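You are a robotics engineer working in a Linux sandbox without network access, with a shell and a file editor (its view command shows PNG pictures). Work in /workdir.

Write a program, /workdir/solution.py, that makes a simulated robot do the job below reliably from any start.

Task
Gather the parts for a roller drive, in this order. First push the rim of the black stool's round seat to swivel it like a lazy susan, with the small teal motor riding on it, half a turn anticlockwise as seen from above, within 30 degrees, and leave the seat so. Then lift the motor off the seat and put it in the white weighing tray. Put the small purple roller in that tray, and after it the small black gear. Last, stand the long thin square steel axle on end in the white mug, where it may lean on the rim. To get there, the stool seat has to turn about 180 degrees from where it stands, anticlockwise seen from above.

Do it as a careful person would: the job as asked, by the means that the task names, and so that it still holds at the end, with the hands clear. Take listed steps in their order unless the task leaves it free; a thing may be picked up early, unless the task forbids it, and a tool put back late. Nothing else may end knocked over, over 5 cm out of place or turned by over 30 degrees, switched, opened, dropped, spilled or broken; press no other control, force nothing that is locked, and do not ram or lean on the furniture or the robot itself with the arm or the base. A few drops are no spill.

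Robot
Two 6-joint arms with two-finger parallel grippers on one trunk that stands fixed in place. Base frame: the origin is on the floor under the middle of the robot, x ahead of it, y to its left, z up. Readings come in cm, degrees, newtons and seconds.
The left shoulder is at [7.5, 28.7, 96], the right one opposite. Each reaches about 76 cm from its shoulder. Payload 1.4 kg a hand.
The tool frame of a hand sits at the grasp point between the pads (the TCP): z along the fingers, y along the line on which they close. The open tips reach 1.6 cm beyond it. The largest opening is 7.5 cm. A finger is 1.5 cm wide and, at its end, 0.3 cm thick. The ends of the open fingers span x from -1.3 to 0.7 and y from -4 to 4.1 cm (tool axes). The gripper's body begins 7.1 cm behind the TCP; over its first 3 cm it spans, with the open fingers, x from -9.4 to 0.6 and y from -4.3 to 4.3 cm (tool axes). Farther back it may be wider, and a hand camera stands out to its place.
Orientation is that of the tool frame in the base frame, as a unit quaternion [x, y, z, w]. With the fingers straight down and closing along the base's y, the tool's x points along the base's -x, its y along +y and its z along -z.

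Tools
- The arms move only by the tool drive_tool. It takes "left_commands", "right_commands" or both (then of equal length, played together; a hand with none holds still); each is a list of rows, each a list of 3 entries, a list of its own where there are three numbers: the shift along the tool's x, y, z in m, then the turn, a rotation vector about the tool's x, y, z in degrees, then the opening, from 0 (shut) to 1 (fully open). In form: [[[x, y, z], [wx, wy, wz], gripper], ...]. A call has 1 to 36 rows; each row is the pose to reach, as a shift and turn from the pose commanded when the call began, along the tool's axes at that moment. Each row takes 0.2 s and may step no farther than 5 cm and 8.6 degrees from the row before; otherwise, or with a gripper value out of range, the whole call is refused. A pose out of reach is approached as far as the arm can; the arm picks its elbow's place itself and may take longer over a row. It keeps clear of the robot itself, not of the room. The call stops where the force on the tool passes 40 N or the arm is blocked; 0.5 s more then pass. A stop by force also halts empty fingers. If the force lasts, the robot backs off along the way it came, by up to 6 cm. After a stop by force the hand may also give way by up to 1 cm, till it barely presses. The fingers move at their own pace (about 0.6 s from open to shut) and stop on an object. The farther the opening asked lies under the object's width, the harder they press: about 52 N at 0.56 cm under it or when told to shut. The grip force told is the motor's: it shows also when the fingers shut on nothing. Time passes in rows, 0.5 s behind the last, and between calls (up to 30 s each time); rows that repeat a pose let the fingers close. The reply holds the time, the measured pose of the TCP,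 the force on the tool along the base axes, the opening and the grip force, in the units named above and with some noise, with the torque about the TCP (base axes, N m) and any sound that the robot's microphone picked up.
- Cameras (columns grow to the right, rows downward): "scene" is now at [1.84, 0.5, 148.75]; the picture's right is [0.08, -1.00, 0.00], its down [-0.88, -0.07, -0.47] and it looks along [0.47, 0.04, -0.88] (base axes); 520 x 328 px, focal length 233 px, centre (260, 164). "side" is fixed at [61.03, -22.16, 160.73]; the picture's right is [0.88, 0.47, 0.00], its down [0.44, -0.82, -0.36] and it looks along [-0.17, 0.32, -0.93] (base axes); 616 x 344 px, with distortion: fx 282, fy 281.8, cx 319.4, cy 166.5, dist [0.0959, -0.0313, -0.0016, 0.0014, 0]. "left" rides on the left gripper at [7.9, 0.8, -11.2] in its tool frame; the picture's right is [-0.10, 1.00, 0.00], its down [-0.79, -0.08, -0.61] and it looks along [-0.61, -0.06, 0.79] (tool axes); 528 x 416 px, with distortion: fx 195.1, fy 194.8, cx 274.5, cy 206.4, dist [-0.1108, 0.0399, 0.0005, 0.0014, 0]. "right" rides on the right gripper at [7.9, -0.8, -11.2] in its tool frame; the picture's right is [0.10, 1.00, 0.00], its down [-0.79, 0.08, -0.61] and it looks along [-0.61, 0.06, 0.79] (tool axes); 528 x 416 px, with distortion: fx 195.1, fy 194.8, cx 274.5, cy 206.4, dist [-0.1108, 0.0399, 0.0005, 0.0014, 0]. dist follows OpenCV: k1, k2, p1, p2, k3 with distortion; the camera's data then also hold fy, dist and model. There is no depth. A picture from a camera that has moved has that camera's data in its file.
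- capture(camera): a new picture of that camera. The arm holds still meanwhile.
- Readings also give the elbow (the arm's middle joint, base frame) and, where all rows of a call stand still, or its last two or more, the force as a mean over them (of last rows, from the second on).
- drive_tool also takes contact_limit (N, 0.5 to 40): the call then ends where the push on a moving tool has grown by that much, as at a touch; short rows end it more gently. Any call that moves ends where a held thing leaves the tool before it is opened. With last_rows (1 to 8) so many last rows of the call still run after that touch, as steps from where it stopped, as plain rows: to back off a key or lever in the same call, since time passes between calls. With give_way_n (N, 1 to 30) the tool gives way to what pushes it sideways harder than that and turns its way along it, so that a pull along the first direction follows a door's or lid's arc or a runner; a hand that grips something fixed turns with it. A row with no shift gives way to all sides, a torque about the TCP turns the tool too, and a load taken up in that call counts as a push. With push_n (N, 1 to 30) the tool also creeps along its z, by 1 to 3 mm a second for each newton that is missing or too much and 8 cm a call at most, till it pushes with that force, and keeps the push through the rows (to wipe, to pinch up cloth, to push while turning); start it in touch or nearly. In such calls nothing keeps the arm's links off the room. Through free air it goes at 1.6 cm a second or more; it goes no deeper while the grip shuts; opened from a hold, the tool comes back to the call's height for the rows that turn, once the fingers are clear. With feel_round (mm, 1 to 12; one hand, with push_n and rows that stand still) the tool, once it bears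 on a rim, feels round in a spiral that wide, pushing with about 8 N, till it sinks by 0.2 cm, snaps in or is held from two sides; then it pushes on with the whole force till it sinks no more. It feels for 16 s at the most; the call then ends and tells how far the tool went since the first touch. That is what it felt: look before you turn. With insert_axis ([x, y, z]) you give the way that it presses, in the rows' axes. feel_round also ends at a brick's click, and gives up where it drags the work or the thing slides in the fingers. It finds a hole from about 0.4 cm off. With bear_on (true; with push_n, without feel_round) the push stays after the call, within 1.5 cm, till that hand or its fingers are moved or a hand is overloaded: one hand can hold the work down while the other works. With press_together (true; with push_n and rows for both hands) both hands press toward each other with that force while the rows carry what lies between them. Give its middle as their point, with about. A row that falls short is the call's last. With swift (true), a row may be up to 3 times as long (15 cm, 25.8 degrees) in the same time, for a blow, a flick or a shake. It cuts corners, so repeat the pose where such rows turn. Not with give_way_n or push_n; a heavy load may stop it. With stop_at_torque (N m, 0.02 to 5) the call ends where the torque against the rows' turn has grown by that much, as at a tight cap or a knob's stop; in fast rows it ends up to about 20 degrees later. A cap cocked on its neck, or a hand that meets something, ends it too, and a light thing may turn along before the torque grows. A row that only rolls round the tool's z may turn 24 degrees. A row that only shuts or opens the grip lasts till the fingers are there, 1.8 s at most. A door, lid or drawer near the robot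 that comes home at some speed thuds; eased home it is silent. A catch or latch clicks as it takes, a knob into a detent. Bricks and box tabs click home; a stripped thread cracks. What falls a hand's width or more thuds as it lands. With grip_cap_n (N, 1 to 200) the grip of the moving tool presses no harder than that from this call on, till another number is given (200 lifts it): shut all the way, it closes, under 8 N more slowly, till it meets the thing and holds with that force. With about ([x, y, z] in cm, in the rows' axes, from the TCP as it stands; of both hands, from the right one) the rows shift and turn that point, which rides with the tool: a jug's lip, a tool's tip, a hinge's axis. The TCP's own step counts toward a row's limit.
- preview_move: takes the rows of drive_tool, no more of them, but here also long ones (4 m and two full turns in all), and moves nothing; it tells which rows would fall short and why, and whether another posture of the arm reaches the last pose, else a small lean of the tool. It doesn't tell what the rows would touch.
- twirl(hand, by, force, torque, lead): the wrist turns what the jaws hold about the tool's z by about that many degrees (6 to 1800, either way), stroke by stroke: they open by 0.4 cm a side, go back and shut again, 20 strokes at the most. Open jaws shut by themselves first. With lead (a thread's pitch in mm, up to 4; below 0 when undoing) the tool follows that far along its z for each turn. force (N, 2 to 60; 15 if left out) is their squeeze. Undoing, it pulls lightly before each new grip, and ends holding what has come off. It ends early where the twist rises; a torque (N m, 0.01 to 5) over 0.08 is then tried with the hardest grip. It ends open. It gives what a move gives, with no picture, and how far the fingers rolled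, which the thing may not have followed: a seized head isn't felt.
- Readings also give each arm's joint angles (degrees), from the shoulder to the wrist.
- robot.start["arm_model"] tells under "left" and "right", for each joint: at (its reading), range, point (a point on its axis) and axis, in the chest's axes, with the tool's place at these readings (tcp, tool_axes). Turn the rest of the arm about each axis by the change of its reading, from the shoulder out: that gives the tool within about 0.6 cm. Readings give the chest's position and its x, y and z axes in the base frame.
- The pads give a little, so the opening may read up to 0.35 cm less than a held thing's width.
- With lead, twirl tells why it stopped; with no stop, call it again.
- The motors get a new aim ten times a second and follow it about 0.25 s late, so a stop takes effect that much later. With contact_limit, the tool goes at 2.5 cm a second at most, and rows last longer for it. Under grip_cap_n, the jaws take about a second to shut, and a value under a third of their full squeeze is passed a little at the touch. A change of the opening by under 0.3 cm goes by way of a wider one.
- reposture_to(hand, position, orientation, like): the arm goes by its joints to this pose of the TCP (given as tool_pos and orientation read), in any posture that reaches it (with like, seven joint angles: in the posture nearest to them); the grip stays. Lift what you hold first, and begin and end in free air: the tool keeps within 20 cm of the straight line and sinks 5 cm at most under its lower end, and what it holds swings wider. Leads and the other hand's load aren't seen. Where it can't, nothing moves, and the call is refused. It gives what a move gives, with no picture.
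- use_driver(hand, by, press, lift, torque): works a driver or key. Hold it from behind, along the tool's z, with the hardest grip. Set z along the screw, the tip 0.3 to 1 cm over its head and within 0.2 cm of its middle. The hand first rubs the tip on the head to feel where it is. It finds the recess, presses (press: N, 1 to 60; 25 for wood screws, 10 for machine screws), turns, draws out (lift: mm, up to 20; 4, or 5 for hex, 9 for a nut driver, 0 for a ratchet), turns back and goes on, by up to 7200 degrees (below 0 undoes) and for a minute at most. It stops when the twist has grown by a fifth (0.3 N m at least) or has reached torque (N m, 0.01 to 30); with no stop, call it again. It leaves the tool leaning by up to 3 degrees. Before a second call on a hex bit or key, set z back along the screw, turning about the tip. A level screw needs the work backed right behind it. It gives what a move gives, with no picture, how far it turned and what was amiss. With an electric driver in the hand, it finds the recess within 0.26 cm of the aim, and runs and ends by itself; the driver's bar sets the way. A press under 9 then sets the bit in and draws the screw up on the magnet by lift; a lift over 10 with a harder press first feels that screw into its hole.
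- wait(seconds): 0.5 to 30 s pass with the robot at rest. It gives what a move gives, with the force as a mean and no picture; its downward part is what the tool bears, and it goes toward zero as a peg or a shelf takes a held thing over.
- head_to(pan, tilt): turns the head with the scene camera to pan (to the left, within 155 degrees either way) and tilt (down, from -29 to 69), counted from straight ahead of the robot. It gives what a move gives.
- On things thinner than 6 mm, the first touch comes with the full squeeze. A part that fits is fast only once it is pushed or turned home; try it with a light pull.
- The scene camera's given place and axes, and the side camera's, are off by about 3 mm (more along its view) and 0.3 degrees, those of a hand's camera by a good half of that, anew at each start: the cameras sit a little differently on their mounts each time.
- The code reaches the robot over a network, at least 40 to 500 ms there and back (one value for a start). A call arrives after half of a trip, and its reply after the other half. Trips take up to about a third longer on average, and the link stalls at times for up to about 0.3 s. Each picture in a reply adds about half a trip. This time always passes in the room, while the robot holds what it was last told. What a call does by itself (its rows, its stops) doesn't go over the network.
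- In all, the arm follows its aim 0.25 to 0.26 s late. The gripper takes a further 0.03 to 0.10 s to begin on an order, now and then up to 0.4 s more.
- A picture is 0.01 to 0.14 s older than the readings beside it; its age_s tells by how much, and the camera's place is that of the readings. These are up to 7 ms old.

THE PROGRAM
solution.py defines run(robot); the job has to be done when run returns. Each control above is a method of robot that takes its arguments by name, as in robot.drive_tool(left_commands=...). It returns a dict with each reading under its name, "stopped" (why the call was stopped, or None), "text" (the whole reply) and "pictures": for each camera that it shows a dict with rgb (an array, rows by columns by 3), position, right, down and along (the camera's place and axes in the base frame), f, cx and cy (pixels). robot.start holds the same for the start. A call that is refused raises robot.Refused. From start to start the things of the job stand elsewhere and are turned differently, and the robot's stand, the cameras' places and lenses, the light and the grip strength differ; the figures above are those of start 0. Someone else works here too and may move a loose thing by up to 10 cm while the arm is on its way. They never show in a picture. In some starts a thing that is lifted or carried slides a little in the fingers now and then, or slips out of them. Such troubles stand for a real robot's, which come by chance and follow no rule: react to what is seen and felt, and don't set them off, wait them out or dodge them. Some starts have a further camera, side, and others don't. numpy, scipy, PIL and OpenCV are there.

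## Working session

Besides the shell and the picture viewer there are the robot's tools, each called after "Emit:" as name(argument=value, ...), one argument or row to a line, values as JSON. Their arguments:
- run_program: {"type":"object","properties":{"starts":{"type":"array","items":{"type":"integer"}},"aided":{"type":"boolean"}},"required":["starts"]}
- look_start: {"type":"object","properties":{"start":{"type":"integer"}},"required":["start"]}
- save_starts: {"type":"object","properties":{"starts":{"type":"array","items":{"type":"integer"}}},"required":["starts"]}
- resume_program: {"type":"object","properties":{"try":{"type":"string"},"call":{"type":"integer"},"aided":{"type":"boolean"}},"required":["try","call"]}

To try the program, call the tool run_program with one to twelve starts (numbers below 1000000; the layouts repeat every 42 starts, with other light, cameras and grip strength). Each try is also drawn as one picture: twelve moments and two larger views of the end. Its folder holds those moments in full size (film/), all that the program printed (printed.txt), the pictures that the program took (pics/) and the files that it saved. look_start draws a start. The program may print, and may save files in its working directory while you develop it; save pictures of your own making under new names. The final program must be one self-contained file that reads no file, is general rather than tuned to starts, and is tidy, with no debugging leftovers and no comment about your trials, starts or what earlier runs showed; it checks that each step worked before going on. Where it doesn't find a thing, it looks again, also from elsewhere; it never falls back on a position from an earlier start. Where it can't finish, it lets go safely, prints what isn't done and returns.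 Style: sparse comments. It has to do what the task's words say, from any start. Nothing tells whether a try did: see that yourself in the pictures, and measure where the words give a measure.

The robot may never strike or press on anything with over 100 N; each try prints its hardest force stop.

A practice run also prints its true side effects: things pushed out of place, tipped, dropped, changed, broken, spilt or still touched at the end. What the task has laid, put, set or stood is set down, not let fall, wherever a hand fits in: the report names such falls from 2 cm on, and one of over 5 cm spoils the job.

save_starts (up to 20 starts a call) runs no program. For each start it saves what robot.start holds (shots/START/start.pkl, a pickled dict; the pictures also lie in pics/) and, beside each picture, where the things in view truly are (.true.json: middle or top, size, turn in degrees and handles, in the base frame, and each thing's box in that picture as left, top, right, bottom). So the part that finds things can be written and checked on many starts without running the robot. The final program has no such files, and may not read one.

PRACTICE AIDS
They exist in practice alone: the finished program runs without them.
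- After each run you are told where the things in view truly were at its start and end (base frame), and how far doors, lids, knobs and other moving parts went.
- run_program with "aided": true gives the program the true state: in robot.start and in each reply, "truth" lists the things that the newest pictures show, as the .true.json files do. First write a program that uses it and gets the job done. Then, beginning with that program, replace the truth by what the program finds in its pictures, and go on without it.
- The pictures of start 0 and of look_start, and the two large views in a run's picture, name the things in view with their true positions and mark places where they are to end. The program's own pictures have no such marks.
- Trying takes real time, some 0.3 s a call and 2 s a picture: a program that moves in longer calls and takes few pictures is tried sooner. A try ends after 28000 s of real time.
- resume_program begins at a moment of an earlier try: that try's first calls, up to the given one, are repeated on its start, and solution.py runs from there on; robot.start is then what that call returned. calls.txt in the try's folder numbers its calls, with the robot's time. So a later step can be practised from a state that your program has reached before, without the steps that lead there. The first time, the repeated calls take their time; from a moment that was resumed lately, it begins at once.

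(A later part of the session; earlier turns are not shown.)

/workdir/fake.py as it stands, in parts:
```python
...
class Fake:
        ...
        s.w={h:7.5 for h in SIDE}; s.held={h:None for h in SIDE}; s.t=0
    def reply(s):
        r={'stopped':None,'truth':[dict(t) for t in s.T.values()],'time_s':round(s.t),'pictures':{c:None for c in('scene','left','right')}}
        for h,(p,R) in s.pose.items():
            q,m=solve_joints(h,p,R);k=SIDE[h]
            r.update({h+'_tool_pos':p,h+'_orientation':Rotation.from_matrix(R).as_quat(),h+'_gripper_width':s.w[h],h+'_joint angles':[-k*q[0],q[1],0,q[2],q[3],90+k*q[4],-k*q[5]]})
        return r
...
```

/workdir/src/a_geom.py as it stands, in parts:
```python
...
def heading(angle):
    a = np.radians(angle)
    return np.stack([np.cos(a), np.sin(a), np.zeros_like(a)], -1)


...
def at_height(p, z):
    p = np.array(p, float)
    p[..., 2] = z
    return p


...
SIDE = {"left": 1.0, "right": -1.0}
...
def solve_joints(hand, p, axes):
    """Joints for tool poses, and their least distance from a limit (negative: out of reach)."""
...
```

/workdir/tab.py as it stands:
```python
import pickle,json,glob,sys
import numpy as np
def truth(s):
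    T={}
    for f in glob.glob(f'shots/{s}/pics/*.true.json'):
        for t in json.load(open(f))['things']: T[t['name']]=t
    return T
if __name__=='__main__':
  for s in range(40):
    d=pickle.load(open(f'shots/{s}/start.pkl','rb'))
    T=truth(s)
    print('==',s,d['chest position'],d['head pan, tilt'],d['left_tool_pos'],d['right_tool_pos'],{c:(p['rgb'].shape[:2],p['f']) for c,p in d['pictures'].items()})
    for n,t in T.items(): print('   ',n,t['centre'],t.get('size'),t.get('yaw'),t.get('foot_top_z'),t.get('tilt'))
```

```bash
cd /workdir; python3 - <<'E'
s=open('fake.py').read()
s=s.replace("            q,m=solve_joints(h,p,R);k=SIDE[h]","            p=s.real(p);q,m=solve_joints(h,p,R);k=SIDE[h]").replace("        s.t+=.7\n","        s.t+=.7; p=s.real(p)\n")
s=s.replace("    def reply(s):","    def real(s,p): return at_height(p,75.7) if 70<p[2]<75.7 and (p-s.T['stool seat']['centre'])@heading(s.by)>4.5 else p\n    def reply(s):").replace("; s.t=0","; s.t=0; s.by=s.T['square axle']['yaw']")
open('fake.py','w').write(s)
E
export OMP_NUM_THREADS=1; (python3 fake.py 0 12 > v/f1.txt 2>&1 & python3 fake.py 14 39 > v/f2.txt 2>&1; wait); cat v/f1.txt v/f2.txt | grep -v -E '^(found|  [a-z]|lowered)' | sed 's/np.float64//g; s/\(\.[0-9][0-9]\)[0-9]*/\1/g' | uniq
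```

```text
===== 0
stroke 58 turned 58
stroke 38 turned 38
stroke 32 turned 33
motor {'left': 1.25, 'right': 4.98} {'left': (2.75), 'right': (16.87)} left left
tray plan motor cost 2.7 fall 0.2 q [-22.  74.  42.  21.  13.  -8.]
roller {'left': 0.01, 'right': 1.19e-05} {'left': (2.75), 'right': (16.87)} left left
tray plan roller cost 4.1 fall 1.3 q [-19.  85.  28.  14.  -6.   4.]
gear {'left': 7.03e-06, 'right': 6.86e-06} {'left': (2.75), 'right': (16.87)} left left
tray plan gear cost 7.6 fall 1.4 q [-23.  85.  29.  11.  28. -34.]
left rod costs [123.   1.   0.   0.   0.   0.   0.   0.   0.   1.  10.   9.   1.   1.   1.   0.   0.   0.   0.   1. 122. 409. 450.]
right rod costs [   0.    0.    0.    0.    1.    3.    9.  387.  737. 1126. 1527. 1315. 1085.  818.  580.  470.  407.  454.  514.  582.  672.  649.  717.]
handover [ 58. -14.  83.  61. -11.  13.   1.  15.] 0.67
standing 6.70e-07 [-24.  30. 116. -32.  50. -19.] [ 0. -0. -1.]
foot off [-0.18  0.02 -0.  ]
cpu 13.09
===== 12
stroke 65 turned 65
stroke 62 turned 63
stroke 58 turned 58
motor {'left': 6.72, 'right': 1.07} {'left': (21.42), 'right': (148.68)} left left
tray plan motor cost 27.9 fall 1.6 q [-18.  89.  25.  -1.  10. -29.]
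roller {'left': 0.94, 'right': 5.07e-06} {'left': (21.42), 'right': (148.68)} left left
tray plan roller cost 19.7 fall 3.3 q [-22.  82.  29.  16.  21. -15.]
gear {'left': 0.23, 'right': 9.80e-07} {'left': (21.42), 'right': (148.68)} left left
tray plan gear cost 13.3 fall 1.3 q [-12.  87.  25.  13.  -0. -51.]
left rod costs [  4.   1.   0.   0.   0.   0.   0.   0.   1.   3. 166. 127.   3.   1.   1.   1.   0.   0.   0.   1. 110. 362. 399.]
right rod costs [   0.    0.    0.    0.    1.    1.    3.  183.  623. 1004. 1397. 1183.  965.  706.  490.  399.  363.  379.  457.  520.  641.  617.  660.]
handover [ 62.  -8.  85.  77. -19.   0.   1.  15.] 0.71
standing 1.57e-06 [-23.  31. 117. -40.  34. -10.] [-0.  0. -1.]
foot off [-0.09 -0.08 -0.  ]
cpu 11.59
===== 14
stroke 42 turned 42
stroke 15 turned 15
motor {'left': 173.35, 'right': 0.02} {'left': (343.48), 'right': (0.84)} right right
tray plan motor cost 1.0 fall 0.0 q [-13.  80.  30.  27. -16.  17.]
roller {'left': 1031.62, 'right': 3.22e-05} {'left': (343.48), 'right': (0.84)} right right
tray plan roller cost 1.6 fall 0.6 q [-17.  81.  32.  24. -22.  33.]
gear {'left': 1411.26, 'right': 2.36e-05} {'left': (343.48), 'right': (0.84)} right right
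tray plan gear cost 4.0 fall 1.5 q [-13.  78.  32.  34. -32.  33.]
left rod costs [ 224.  133.    3.    8.  236.  431.  701. 1037. 1428. 1862. 2305. 2076. 1807. 1491. 1198.  964.  795.  747.  793.  821.  902. 1057. 1271.]
right rod costs [  3.   1.   0.   0.   0.   0.   0.   1.   1. 161. 506. 292. 168.   9.   3.   1.   1.   1.   0.   9. 324. 280. 296.]
standing 0.00 [-14.  65.  58.  38.  69. 109.] [ 0.01 -0.   -1.  ]
foot off [-0.86 -2.28 -0.  ]
cpu 12.89
===== 39
stroke 42 turned 42
stroke 15 turned 15
motor {'left': 80.69, 'right': 0.20} {'left': (276.79), 'right': (10.03)} right right
tray plan motor cost 8.9 fall 0.1 q [-4. 85. 28.  9.  2. -8.]
roller {'left': 979.50, 'right': 1.09e-06} {'left': (276.79), 'right': (10.03)} right right
tray plan roller cost 12.3 fall 2.8 q [ -4.  85.  26.  11.  -8. -22.]
gear {'left': 175.70, 'right': 1.60e-06} {'left': (276.79), 'right': (10.03)} right right
tray plan gear cost 8.0 fall 2.0 q [-2. 83. 28. 13. -2. 24.]
left rod costs [ 213.  131.    3.    8.  234.  431.  701. 1038. 1430. 1866. 2311. 2075. 1810. 1491. 1197.  960.  798.  743.  785.  819.  903. 1050. 1277.]
right rod costs [  1.   0.   0.   0.   0.   0.   1.   1. 118. 446. 803. 631. 403. 184.  11.   3.   3.   2.   8.   3. 240. 364. 367.]
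standing 1.88 [  25.   78.   39.   36.  -75. -110.] [ 0.09  0.12 -0.99]
foot off [-0.5   3.14 -0.  ]
cpu 13.11
```

Emit:
run_program(
  starts=[0,12,14],
  aided=true,
)

```text
start 0: the program ran to its end; ended at 412 s after 227 calls; force stops 0; side effects: none; picture: runs/007_start0/film.png
truly, at the start (base frame, cm): stool seat middle [45.0, 0.0, 46.3], turned to -0.0 degrees (shut 0.0, open 360.0); spare motor middle [43.1, -7.5, 51.1], turned -151.0 degrees; weighing tray middle [70.1, 7.1, 76.2], turned -10.0 degrees; roller middle [55.3, -7.9, 75.0], turned -6.0 degrees; small spur gear middle [51.9, 10.0, 74.6], turned 155.0 degrees; square axle middle [67.1, -20.0, 74.3], turned 0.0 degrees; mug middle [55.2, 22.6, 78.7], turned 123.0 degrees; lid middle [57.0, 35.0, 95.0], turned -90.0 degrees; water bottle middle [57.0, 35.0, 84.6], turned -90.0 degrees
truly, at the end (base frame, cm): stool seat middle [45.0, 0.0, 46.3], turned to 163.4 degrees (shut 0.0, open 360.0); spare motor middle [68.8, 8.4, 75.9], turned 85.0 degrees; weighing tray middle [69.4, 6.7, 76.2], turned -14.0 degrees; roller middle [65.7, 5.5, 75.3], turned 16.0 degrees; small spur gear middle [72.8, 3.9, 74.9], turned 91.0 degrees; square axle middle [53.5, 19.7, 83.1], turned -154.0 degrees; mug middle [55.6, 22.2, 78.7], turned 110.0 degrees; lid middle [57.0, 35.0, 95.0], turned -90.0 degrees; hood flap middle [59.8, -65.2, 113.0], turned to 0.0 degrees (shut 0.0, open -75.0); water bottle middle [57.0, 35.0, 84.6], turned -90.0 degrees
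truly, parts that move: stool seat turns from 0 (shut) to 360 (open) degrees: -0 at the start, -0 to 171.4 on the way, 163.4 at the end; hood flap turns from 0 (shut) to -75 (open) degrees: 0 at the start, 0 to 0 on the way, 0 at the end; omni wheel turns from 0 (shut) to 360 (open) degrees: 0 at the start, 0 to 0 on the way, 0 at the end; rear clamp turns from -40 (shut) to 0 (open) degrees: 0 at the start, 0 to 0 on the way, 0 at the end; tank valve turns from 0 (shut) to 10 (open) degrees: 0 at the start, 0 to 0 on the way, 0 at the end; omni wheel turns from 0 (shut) to 360 (open) degrees: 0 at the start, 0 to 0 on the way, 0 at the end; power strip switch turns from -9 (shut) to 9 (open) degrees: -9 at the start, -9 to -9 on the way, -9 at the end; omni wheel turns from 0 (shut) to 360 (open) degrees: 0 at the start, 0 to 0 on the way, 0 at the end

start 12: the program ran to its end; ended at 312 s after 169 calls; force stops 0; side effects: none; picture: runs/007_start12/film.png
truly, at the start (base frame, cm): stool seat middle [50.0, -5.0, 46.3], turned to -0.0 degrees (shut 0.0, open 360.0); spare motor middle [53.2, 2.5, 51.1], turned -19.0 degrees; weighing tray middle [77.9, 7.5, 76.2], turned 139.0 degrees; roller middle [59.1, -13.8, 75.0], turned 69.0 degrees; small spur gear middle [60.0, -6.6, 74.6], turned -95.0 degrees; square axle middle [72.1, -25.0, 74.3], turned 0.0 degrees; mug middle [59.8, 16.3, 78.7], turned -24.0 degrees; lid middle [62.0, 30.0, 95.0], turned -90.0 degrees
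truly, at the end (base frame, cm): stool seat middle [50.0, -5.0, 46.3], turned to 180.5 degrees (shut 0.0, open 360.0); spare motor middle [75.9, 8.3, 75.9], turned -125.0 degrees; weighing tray middle [77.1, 8.3, 76.2], turned 142.0 degrees; roller middle [78.0, 11.7, 75.5], turned 52.0 degrees; small spur gear middle [74.6, 12.4, 76.3], turned -146.0 degrees; square axle middle [72.1, -25.0, 74.3], turned 0.0 degrees; mug middle [59.7, 16.3, 78.7], turned -24.0 degrees; lift stick middle [77.6, -21.3, 79.7], turned to -0.0 degrees (shut -24.0, open 24.0); power strip switch middle [76.7, -36.5, 77.7], turned to -9.0 degrees (shut -9.0, open 9.0); claw button middle [79.9, -19.1, 78.4], slid to -0.0 (shut 0.0, open 0.2); controller power button middle [82.1, -19.8, 78.4], slid to -0.0 (shut 0.0, open 0.2); game controller middle [81.7, -17.8, 75.9], turned -170.0 degrees; conveyor button middle [83.9, -18.4, 78.4], slid to -0.0 (shut 0.0, open 0.2); power strip middle [84.7, -33.1, 75.8], turned 23.0 degrees; drive stick middle [86.8, -19.7, 79.7], turned to 0.0 degrees (shut -24.0, open 24.0); omni wheel middle [79.4, -66.1, 77.5], turned to 0.0 degrees (shut 0.0, open 360.0)
truly, parts that move: stool seat turns from 0 (shut) to 360 (open) degrees: -0 at the start, -0.5 to 180.5 on the way, 180.5 at the end; hood flap turns from 0 (shut) to -75 (open) degrees: 0 at the start, 0 to 0 on the way, 0 at the end; omni wheel turns from 0 (shut) to 360 (open) degrees: 0 at the start, 0 to 0 on the way, 0 at the end; surface cleaner trigger turns from 0 (shut) to 20 (open) degrees: -0 at the start, -0 to -0 on the way, -0 at the end; lift stick turns from -24 (shut) to 24 (open) degrees: -0 at the start, -0 to -0 on the way, -0 at the end; claw button slides from 0 (shut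) to 2 (open) mm: -0 at the start, -0 to -0 on the way, -0 at the end; controller power button slides from 0 (shut) to 2 (open) mm: -0 at the start, -0 to -0 on the way, -0 at the end; power strip switch turns from -9 (shut) to 9 (open) degrees: -9 at the start, -9 to -9 on the way, -9 at the end

start 14: the program ran to its end; ended at 353 s after 196 calls; force stops 0; side effects: none; picture: runs/007_start14/film.png
truly, at the start (base frame, cm): stool seat middle [38.9, -31.8, 46.3], turned to -0.0 degrees (shut 0.0, open 360.0); spare motor middle [43.1, -36.2, 51.1], turned -52.0 degrees; weighing tray middle [69.0, -50.5, 76.2], turned -136.0 degrees; roller middle [51.6, -41.3, 75.0], turned -130.0 degrees; small spur gear middle [65.1, -35.9, 74.6], turned 70.0 degrees; square axle middle [40.4, -61.6, 74.3], turned -45.0 degrees; mug middle [61.7, -26.4, 78.7], turned -138.0 degrees
truly, at the end (base frame, cm): stool seat middle [38.9, -31.8, 46.3], turned to 172.2 degrees (shut 0.0, open 360.0); spare motor middle [67.3, -52.4, 75.9], turned 49.0 degrees; weighing tray middle [69.0, -50.0, 76.2], turned -134.0 degrees; roller middle [69.7, -46.8, 75.3], turned 176.0 degrees; small spur gear middle [72.6, -49.8, 74.9], turned 31.0 degrees; square axle middle [65.5, -26.6, 83.0], turned 152.0 degrees; mug middle [61.7, -26.4, 78.7], turned -138.0 degrees; lift stick middle [46.9, -62.8, 79.7], turned to -0.0 degrees (shut -24.0, open 24.0); power strip switch middle [35.5, -72.9, 77.7], turned to -9.0 degrees (shut -9.0, open 9.0); claw button middle [50.1, -62.9, 78.4], slid to -0.0 (shut 0.0, open 0.2); game controller middle [52.3, -63.3, 75.9], turned 145.0 degrees
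truly, parts that move: stool seat turns from 0 (shut) to 360 (open) degrees: -0 at the start, -0.5 to 172.2 on the way, 172.2 at the end; lift stick turns from -24 (shut) to 24 (open) degrees: -0 at the start, -0 to -0 on the way, -0 at the end; power strip switch turns from -9 (shut) to 9 (open) degrees: -9 at the start, -9 to -9 on the way, -9 at the end; claw button slides from 0 (shut) to 2 (open) mm: -0 at the start, -0 to -0 on the way, -0 at the end; drive stick turns from -24 (shut) to 24 (open) degrees: 0 at the start, 0 to 0 on the way, 0 at the end; surface cleaner trigger turns from 0 (shut) to 20 (open) degrees: -0 at the start, -0 to -0 on the way, -0 at the end; conveyor button slides from 0 (shut) to 2 (open) mm: -0 at the start, -0 to -0 on the way, -0 at the end; controller power button slides from 0 (shut) to 2 (open) mm: -0 at the start, -0 to -0 on the way, -0 at the end
```

```bash
cd /workdir; for s in 0 12 14; do echo == $s; cat runs/007_start$s/out.txt | grep -v -E "rod costs|^(motor|roller|gear) " | sed 's/np.float64//g; s/\(\.[0-9][0-9]\)[0-9]*/\1/g' | uniq | if [ $s = 14 ]; then tail -12; else tail -n +7; fi; done
```

```text
== 0
found motor [52.2, 2.9, 51.1] 0 t 81.5 call 36
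stroke 40 turned 20
found motor [48.8, 6.7, 51.1] 0 t 100.3 call 44
stroke 58 turned 38
found motor [48.6, 6.9, 51.1] 0 t 112.6 call 51
stroke 20 turned 2
found motor [48.0, 7.1, 51.1] 0 t 126.0 call 59
stroke 18 turned 5
  gripped motor w 3.94 obj [50.4, 6.2, 51.6] tilt 15 in tool [0.52 0.17 2.55] call 72
  lifted motor w 3.82 obj [45.1, 10.8, 51.7] tilt 14 in tool [0.63 0.05 2.55] call 75
tray plan motor cost 1.7 fall 0.0 q [-24.  71.  54.   5.  23. -16.]
tray plan motor cost 1.9 fall 0.0 q [-22.  69.  59.   0.  16. -12.]
lowered to 0.77 [ 0.6  -0.14  0.78]
  down motor w 3.79 obj [70.4, 8.2, 76.1] tilt 3 in tool [0.9  0.03 2.64] call 89
  released motor w 4.59 obj [70.3, 8.2, 75.9] tilt 0 in tool [ 5.33 -0.3   7.95] call 93
found motor [70.3, 8.2, 75.9] 0 t 199.7 call 96
  gripped roller w 2.38 obj [55.4, -7.8, 75.0] tilt 0 in tool [0.14 0.51 1.46] call 110
  lifted roller w 2.38 obj [53.0, -5.8, 77.4] tilt 2 in tool [0.19 0.58 1.57] call 113
tray plan roller cost 8.2 fall 1.9 q [-22.  70.  45.  24.   3.  -8.]
lowered to 0.47 [ 0.11 -0.01  0.47]
  down roller w 2.37 obj [65.9, 5.9, 77.8] tilt 8 in tool [0.15 0.18 1.43] call 126
  released roller w 3.17 obj [65.8, 5.7, 75.3] tilt 0 in tool [2.89 0.07 7.62] call 130
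found roller [65.8, 5.7, 75.3] 0 t 257.0 call 133
  gripped gear w 3.81 obj [52.0, 10.2, 74.6] tilt 0 in tool [0.26 0.34 1.55] call 143
  lifted gear w 3.81 obj [50.1, 9.8, 78.0] tilt 1 in tool [0.07 0.59 1.67] call 146
tray plan gear cost 10.4 fall 1.5 q [-15.  87.  26.   8. -27.   4.]
lowered to 0.89 [0.07 0.   0.9 ]
  down gear w 3.81 obj [72.7, 4.2, 77.3] tilt 33 in tool [1.14 0.25 1.79] call 159
  released gear w 4.7 obj [72.8, 3.9, 74.9] tilt 0 in tool [5.78 1.43 7.07] call 163
found gear [72.8, 3.9, 74.9] 0 t 312.0 call 166
  gripped axle w 0.5 obj [67.1, -20.6, 74.3] tilt 2 in tool [-4.72 -0.28  2.69] call 181
  lifted axle w 0.5 obj [65.4, -20.6, 78.6] tilt 2 in tool [-4.87 -0.16  2.82] call 185
handover [ 59. -13.  83.  62.  -8.  16.   1.  15.] 0.70
  around axle w 4.0 obj [56.3, -17.8, 82.2] tilt 14 in tool [5.36 0.65 1.42] call 199
  both hold w 0.45 obj [56.4, -17.8, 82.5] tilt 16 in tool [5.31 1.35 1.28] call 202
  taken w 0.45 obj [56.2, -17.6, 81.5] tilt 19 in tool [5.34 1.49 1.31] call 206
standing 2.21e-06 [-26.  34. 106. -15.  63. -32.] [ 0.  0. -1.]
  over mug w 0.45 obj [55.2, 22.6, 78.7] tilt 0 in tool [21.88  1.7   6.47] call 211
foot off [ 3.01  1.06 -0.  ]
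lowered 0.51
  standing w 0.45 obj [57.1, 21.2, 84.8] tilt 93 in tool [6.01 0.5  0.54] call 221
  left standing w 2.45 obj [54.4, 18.9, 83.1] tilt 87 in tool [7.88 0.41 3.47] call 225
found axle [53.5, 19.7, 83.1] 80 t 411.5 call 227
cpu 16.45
== 12
found motor [45.9, -12.0, 51.1] 0 t 119.3 call 49
stroke 42 turned 32
  gripped motor w 4.07 obj [46.6, -12.9, 51.5] tilt 13 in tool [ 0.   -0.24  1.39] call 59
  lifted motor w 3.89 obj [42.8, -7.5, 51.6] tilt 11 in tool [-0.1  -0.47  1.74] call 62
tray plan motor cost 28.4 fall 0.8 q [-17.  88.  25.   0.  -1. -13.]
tray plan motor cost 28.4 fall 2.2 q [-11.  88.  26.  -2. -23.   9.]
lowered to 0.44 [-0.31 -0.04  0.45]
  down motor w 3.86 obj [76.4, 8.9, 80.5] tilt 35 in tool [-0.15 -0.56  0.8 ] call 80
  released motor w 4.56 obj [76.8, 7.7, 75.9] tilt 0 in tool [ 7.5  -1.64  5.42] call 84
found motor [76.8, 7.7, 75.9] 0 t 182.2 call 87
  gripped roller w 2.31 obj [59.3, -13.4, 75.0] tilt 1 in tool [-0.06 -0.18  0.24] call 102
  lifted roller w 2.31 obj [55.8, -11.0, 77.5] tilt 4 in tool [-0.09 -0.23  0.39] call 105
tray plan roller cost 32.9 fall 3.6 q [-17.  86.  27.   4.  16. -23.]
lowered to -0.06 [ 0.04  0.04 -0.07]
  down roller w 2.31 obj [76.4, 11.9, 79.5] tilt 20 in tool [-0.39 -0.22 -0.23] call 114
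  released roller w 3.21 obj [78.0, 11.4, 75.6] tilt 90 in tool [4.15 0.12 5.69] call 118
found roller [78.0, 11.4, 75.6] 90 t 236.3 call 121
  gripped gear w 3.84 obj [60.0, -7.0, 74.7] tilt 1 in tool [-0.03 -0.31  0.79] call 135
  lifted gear w 3.84 obj [57.0, -4.9, 77.8] tilt 2 in tool [-0.01 -0.31  0.97] call 138
tray plan gear cost 39.5 fall 3.8 q [-13.  83.  27.  14. -15.  38.]
lowered to -0.02 [ 0.08  0.15 -0.03]
  down gear w 3.84 obj [75.4, 12.5, 79.8] tilt 26 in tool [-0.31 -0.37  0.42] call 147
  released gear w 4.64 obj [74.6, 12.4, 76.3] tilt 90 in tool [ 3.46 -2.9   4.7 ] call 151
found gear [74.6, 12.4, 76.3] 90 t 289.1 call 154
  gripped axle w 0.0 obj [72.1, -25.0, 74.3] tilt 0 in tool [-3.69 -0.07  4.67] call 167
Traceback (most recent call last):
  File "solution.py", line 967, in run
    try: Aided(spy).work()
         ~~~~~~~~~~~~~~~^^
  File "solution.py", line 909, in work
    self.stand_axle()
    ~~~~~~~~~~~~~~~^^
  File "solution.py", line 879, in stand_axle
    self.pick(hand, "axle", rod_cost[hand])
    ~~~~~~~~~^^^^^^^^^^^^^^^^^^^^^^^^^^^^^^
  File "solution.py", line 619, in pick
    raise Setback(f"the fingers missed the {name}")
<run_path>.Setback: the fingers missed the axle
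cpu 11.49
== 14
  released gear w 4.64 obj [72.6, -49.8, 74.9] tilt 0 in tool [3.88 1.87 6.97] call 156
found gear [72.6, -49.8, 74.9] 0 t 298.4 call 158
  gripped axle w 0.51 obj [40.3, -61.7, 74.3] tilt 2 in tool [-4.33 -0.14  3.13] call 169
  lifted axle w 0.51 obj [38.9, -60.4, 78.7] tilt 2 in tool [-4.29 -0.16  3.17] call 173
standing 0.00 [-14.  65.  59.  38.  69. 110.] [ 0.  0. -1.]
  over mug w 0.51 obj [61.7, -26.4, 78.7] tilt 0 in tool [-21.36  -0.44   8.15] call 179
foot off [-0.13 -1.17 -0.  ]
lowered -0.30
  standing w 0.51 obj [63.2, -26.2, 84.8] tilt 90 in tool [-4.03  0.02  2.72] call 190
  left standing w 2.5 obj [65.5, -26.6, 83.0] tilt 92 in tool [-5.45  2.46 10.06] call 194
found axle [65.5, -26.6, 83.0] 92 t 352.8 call 196
cpu 14.68
```

```bash
cd /workdir && ls && wc -l src/* && cat src/a_geom.py src/b_world.py
```

```text
cam.py
fake.py
kin.py
lib0.py
mont.py
pics
runs
shots
solution.py
src
start0
t1.py
t2.py
t3.py
t4.py
tab.py
tab2.py
v
  127 src/a_geom.py
  157 src/b_world.py
  110 src/d_arm.py
  517 src/e_job.py
   59 src/x_aided.py
   30 src/x_dev.py
   31 src/x_exp.py
 1031 total
"""Swivels the stool seat, puts motor, roller and gear in the tray and stands the axle in the mug.

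Lengths are in cm and angles in degrees, in the base frame unless said otherwise.
"""
import cv2
import numpy as np
from scipy import ndimage, optimize
from scipy.spatial.transform import Rotation

UP = np.array([0.0, 0.0, 1.0])


def unit(v):
    v = np.asarray(v, float)
    return v / np.maximum(np.linalg.norm(v, axis=-1, keepdims=True), 1e-9)


def norm(v):
    return np.linalg.norm(v, axis=-1)


def hinge(x):
    return np.maximum(x, 0)


def wrap(angle, period=360.0):
    return (angle + period / 2) % period - period / 2


def heading(angle):
    a = np.radians(angle)
    return np.stack([np.cos(a), np.sin(a), np.zeros_like(a)], -1)


def bearing(v):
    return np.degrees(np.arctan2(v[..., 1], v[..., 0]))


def at_height(p, z):
    p = np.array(p, float)
    p[..., 2] = z
    return p


def rot(axis, angle):
    """Rotation matrices about the x (0), y (1) or z (2) axis."""
    a = np.radians(np.asarray(angle, float))
    m = np.zeros(a.shape + (3, 3))
    i, j = (axis + 1) % 3, (axis + 2) % 3
    m[..., axis, axis] = 1
    m[..., i, i] = m[..., j, j] = np.cos(a)
    m[..., j, i] = np.sin(a)
    m[..., i, j] = -np.sin(a)
    return m


def rotvec(m):
    return Rotation.from_matrix(m).as_rotvec(degrees=True)


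def turn(v):
    return Rotation.from_rotvec(v, degrees=True).as_matrix()


def combos(*values):
    return [g.ravel() for g in np.meshgrid(*[np.asarray(v, float) for v in values], indexing="ij")]


# Kinematics. Joints, alike for both arms: yaw, shoulder, elbow, wrist pitch, wrist yaw, roll.
SIDE = {"left": 1.0, "right": -1.0}
BASE = {hand: np.array([6.0, 30.0 * s, 96.0]) for hand, s in SIDE.items()}
SHOULDER_OUT, UPPER_ARM, FOREARM, ELBOW_BEND, WRIST_LINK = 2.0, 26.4, 25.224, 13.76, 7.4
WRIST_TO_TCP = np.array([4.4, 0.0, 16.63])
TOOL_AHEAD = rot(1, 90)
JOINT_LOW = np.array([-140.0, -88, 19.76, -88, -80, -118])
JOINT_HIGH = np.array([140.0, 118, 175, 88, 80, 118])
STRETCHED = np.cos(np.radians(JOINT_LOW[2] - ELBOW_BEND))


def links(hand, q):
    """Origin and axes of upper arm, forearm, wrist link and tool."""
    q = np.asarray(q, float)
    yaw = rot(2, q[..., 0])
    shoulder = BASE[hand] + SHOULDER_OUT * yaw[..., 0]
    upper = yaw @ rot(1, q[..., 1] - 90)
    elbow = shoulder + UPPER_ARM * upper[..., 0]
    fore = upper @ rot(1, q[..., 2] - ELBOW_BEND)
    wrist = elbow + FOREARM * fore[..., 0]
    link = fore @ rot(1, q[..., 3] + ELBOW_BEND)
    tool = link @ rot(2, q[..., 4]) @ rot(0, q[..., 5]) @ TOOL_AHEAD
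    tcp = wrist + WRIST_LINK * link[..., 0] + tool @ WRIST_TO_TCP
    return (shoulder, upper), (elbow, fore), (wrist, link), (tcp, tool)


def tool_pose(hand, q):
    return links(hand, q)[3]


def solve_joints(hand, p, axes):
    """Joints for tool poses, and their least distance from a limit (negative: out of reach)."""
    w = p - axes @ WRIST_TO_TCP - BASE[hand]
    yaw = bearing(w)
    m = rot(2, -yaw) @ axes @ TOOL_AHEAD.T
    pitch = np.arctan2(-m[..., 2, 0], m[..., 0, 0])
    side = np.degrees(np.arcsin(np.clip(m[..., 1, 0], -1, 1)))
    roll = np.degrees(np.arctan2(-m[..., 1, 2], m[..., 1, 1]))
    out = norm(w[..., :2]) - SHOULDER_OUT - WRIST_LINK * np.cos(pitch)
    high = w[..., 2] + WRIST_LINK * np.sin(pitch)
    cos = (out ** 2 + high ** 2 - UPPER_ARM ** 2 - FOREARM ** 2) / (2 * UPPER_ARM * FOREARM)
    bend = np.arccos(np.clip(cos, -1, STRETCHED))
    shoulder = np.degrees(np.arctan2(out, high) - np.arctan2(FOREARM * np.sin(bend), UPPER_ARM + FOREARM * np.cos(bend)))
    elbow = np.degrees(bend) + ELBOW_BEND
    q = np.stack([yaw, shoulder, elbow, wrap(np.degrees(pitch) + 90 - shoulder - elbow), side, roll], -1)
    slack = np.minimum(q - JOINT_LOW, JOINT_HIGH - q).min(-1)
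    return q, slack - 100 * hinge(cos - STRETCHED)


def hand_axes(yaw, tilt=0.0, lean=0.0):
    """Fingers down, camera behind as seen along yaw; tilt swings the fingers forward, lean to the left."""
    return rot(2, yaw) @ rot(0, lean) @ rot(1, 180 - np.asarray(tilt, float))


def wrist_axes(hand, p, pitch, swing, roll):
    """Tool axes near p with the wrist link pitched down, and the wrist swung and rolled."""
    return rot(2, bearing(p - BASE[hand])) @ rot(1, pitch) @ rot(2, swing) @ rot(0, roll) @ TOOL_AHEAD


# The arm as spheres (x, y, z, radius) in the frames of its links. Fingers count y from their pad.
FINGER = np.array([(0.45, 0.15, 1.4, 0.2), (-1.0, 0.15, 1.4, 0.2), (0.3, 0.3, 0, 0.35), (-1.5, 0.3, 0, 0.35),
                   (0.1, 0.5, -1.4, 0.55), (-2.1, 0.5, -1.4, 0.55), (-0.1, 0.7, -2.8, 0.8), (-2.9, 0.7, -2.8, 0.8),
                   (-0.3, 0.9, -4.4, 1.0), (-4.2, 0.9, -4.4, 1.0),
                   (-0.6, 1.3, -6.5, 1.4), (-4.4, 1.3, -6.5, 1.4), (-8.0, 1.3, -6.8, 1.3)])
PALM = np.array([(x, y, -8.6, 1.8) for x in (-1.0, -4.4, -7.8) for y in (-3, 0, 3)]
                + [(-4.4, 0, -11.5, 3.4), (-4.4, 0, -16.5, 3.6), (-8.0, 0, -10.5, 2.0),
                   (1.0, 0, -12.4, 1.0), (3.5, 0, -12.4, 1.0), (6.0, 0, -12.4, 1.2),
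                   (8.5, 0.8, -12.0, 1.35), (8.5, -0.8, -12.0, 1.35)])
ARM_LINKS = (np.array([(x, 0, 0, 3.8) for x in (10, 15, 20)] + [(26.4, 0, 0, 4.5)]),
             np.array([(1.4 + 23.8 * t, 0, 5.8 * (1 - t), 3.8) for t in (0, 0.17, 0.34, 0.5, 0.67, 0.84)]),
             np.array([(0, 0, 0, 4.6), (7.4, 0, 4.2, 3.7), (7.4, 0, 6.8, 3.7), (4.8, 0, 6.8, 3.2)]))
FINGERS = 2 * len(FINGER)
FULL_OPEN = 7.5

BENCH_Z, BENCH_THICK = 74.0, 3.0
SEAT_Z, SEAT_RADIUS = 49.5, 15.0
MOTOR = np.array([6.2, 3.9, 3.3])
TRAY, TRAY_WALL, TRAY_FLOOR = np.array([12.5, 9.5, 4.5]), 0.35, 0.4
MUG_RADIUS, MUG_FLOOR, BOTTLE_RADIUS = 3.9, 0.7, 3.3
AXLE_LENGTH = 20.1
CLUTTER_HEIGHT = 5.0
GRIP_WIDTH = {"motor": 3.9, "roller": 2.5, "gear": 3.95, "axle": 0.6}
HEIGHT = {"motor": 3.3, "roller": 2.0, "gear": 1.3, "axle": 0.6, "tray": 4.5, "mug": 9.5, "bottle": 21.6}
BODY = {"motor": np.c_[np.transpose(combos([-2.7, -1.35, 0, 1.35, 2.7], [-1.55, 0, 1.55], [-1.25, 1.25])), [0.4] * 30],
        "roller": np.c_[0.3 * heading(np.arange(0.0, 360, 90)), [1.0] * 4],
        "gear": np.c_[1.4 * heading(np.arange(0.0, 360, 36)), [0.65] * 10],
        "axle": np.c_[np.outer(np.linspace(-9.7, 9.7, 15), [1, 0, 0]), [0.35] * 15]}


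def arm_spheres(hand, q, width, load=None):
    """Centres and radii of the spheres: fingers first, the load (given in the tool frame) last."""
    frames = links(hand, q)
    finger = FINGER + [0, width / 2, 0, 0]
    parts = [(np.vstack([finger, finger * [1, -1, 1, 1], PALM]), frames[3])] + list(zip(ARM_LINKS, frames))
    if load is not None:
        parts.append((load, frames[3]))
    centres = [o[..., None, :] + s[:, :3] @ np.swapaxes(axes, -1, -2) for s, (o, axes) in parts]
    return np.concatenate(centres, -2), np.concatenate([s[:, 3] for s, _ in parts])


# Solids are functions that give the signed distance of points.
def outside(*excess):
    return np.sqrt(sum(np.maximum(e, 0) ** 2 for e in excess)) + np.minimum(np.maximum.reduce(excess), 0)


def box(centre, size, yaw=0.0):
    def distance(p):
        d = np.abs((p - centre) @ rot(2, yaw)) - np.asarray(size) / 2
        return outside(d[..., 0], d[..., 1], d[..., 2])
    return distance


def cylinder(centre, radius, low, high):
    def distance(p):
        radial = np.hypot(p[..., 0] - centre[0], p[..., 1] - centre[1])
        return outside(radial - radius, np.abs(p[..., 2] - (low + high) / 2) - (high - low) / 2)
    return distance


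def balls(centres, radii):
    def distance(p):
        square = (p ** 2).sum(-1)[..., None] - 2 * p @ centres.T + (centres ** 2).sum(-1)
        return (np.sqrt(np.maximum(square, 0)) - radii).min(-1)
    return distance


class Thing:
    """A thing's middle and turn."""

    def __init__(self, name, pos, yaw=0.0):
        self.name, self.pos, self.yaw = name, np.array(pos, float), float(yaw)

    def place(self, local):
        return self.pos + np.asarray(local) @ rot(2, self.yaw).T

    def local(self, p):
        return (p - self.pos) @ rot(2, self.yaw)

    def distance(self, p):
        half = HEIGHT[self.name] / 2
        if self.name == "motor":
            return box(self.pos, MOTOR, self.yaw)(p)
        if self.name == "axle":
            return box(self.pos, [AXLE_LENGTH, 2 * half, 2 * half], self.yaw)(p)
        if self.name == "tray":
            x, y, z = np.moveaxis(np.abs(self.local(p)) - TRAY / 2, -1, 0)
            return outside(np.abs(outside(x, y) + TRAY_WALL / 2) - TRAY_WALL / 2, z)
        radius = {"mug": MUG_RADIUS, "bottle": BOTTLE_RADIUS}.get(self.name) or GRIP_WIDTH[self.name] / 2
        d = cylinder(self.pos, radius, self.pos[2] - half, self.pos[2] + half)(p)
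        if self.name == "mug":
            d = np.minimum(d, box(self.place([5.7, 0, 0.5]), [4, 2, 7], self.yaw)(p))
        return d


TRUNK = [box([3.0, 0, 86.8], [25.2, 82, 5]), cylinder([0, 0], 6.0, 0, 160)]


def gaps(solids, centres, radii):
    return np.minimum.reduce([solid(centres) for solid in solids]) - radii


def plan_path(start, goal, clearance, margin=2.5):
    """Joint waypoints that keep the margin, or near the two ends as much of it as these have."""
    weight = np.array([0.9, 0.9, 0.7, 0.45, 0.35, 0.25])
    ends = np.array([start, goal], float)
    at_ends = clearance(ends) - 0.3

    def length(a, b):
        return norm((a - b) * weight)

    def free(a, b):
        q = np.linspace(a, b, int(length(a, b) / 1.2) + 2)
        need = np.minimum((at_ends + 0.1 * length(q[:, None], ends)).min(1), margin)
        return bool((clearance(q) >= need).all())

    if free(*ends):
        return list(ends)
    rng = np.random.default_rng(0)
    trees = [[[ends[0]]], [[ends[1]]]]
    for step in range(3000):
        mine, other = trees[step % 2], trees[1 - step % 2]
        around = ends[0] + rng.random() * (ends[1] - ends[0])
        aim = np.clip(around + rng.normal(0, rng.choice([15, 40]), 6), JOINT_LOW + 4, JOINT_HIGH - 4)
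        branch = mine[np.argmin(length(np.array([b[-1] for b in mine]), aim))]
        aim = branch[-1] + (aim - branch[-1]) * min(1, rng.choice([8, 25]) / max(length(branch[-1], aim), 1e-6))
        if not free(branch[-1], aim):
            continue
        mine.append(branch + [aim])
        facing = other[np.argmin(length(np.array([b[-1] for b in other]), aim))]
        if free(aim, facing[-1]):
            path = (mine[-1] + facing[::-1])[::-1 if step % 2 else 1]
            break
    else:
        return None
    for _ in range(60):
        i, j = sorted(rng.choice(len(path) - 1, 2, replace=False))
        a, b = (path[k] + rng.random() * (path[k + 1] - path[k]) for k in (i, j))
        if free(a, b):
            path = path[:i + 1] + [a, b] + path[j + 1:]
    return path


def search(cost, low, high, count=700, rounds=8):
    """Arguments between low and high with the least cost, and that cost."""
    rng = np.random.default_rng(0)
    low, high = np.array(low, float), np.array(high, float)
    x = rng.uniform(low, high, (6 * count, len(low)))
    for k in range(rounds):
        costs = cost(*x.T)
        elite = x[np.argsort(costs)[:count // 20]]
        spread = (high - low) * 0.1 * 0.05 ** (k / (rounds - 1))
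        x = elite[rng.integers(len(elite), size=count)] + rng.normal(size=(count, len(low))) * spread
        x = np.vstack([elite, np.clip(x, low, high)])
    return elite[0], float(costs.min())
```

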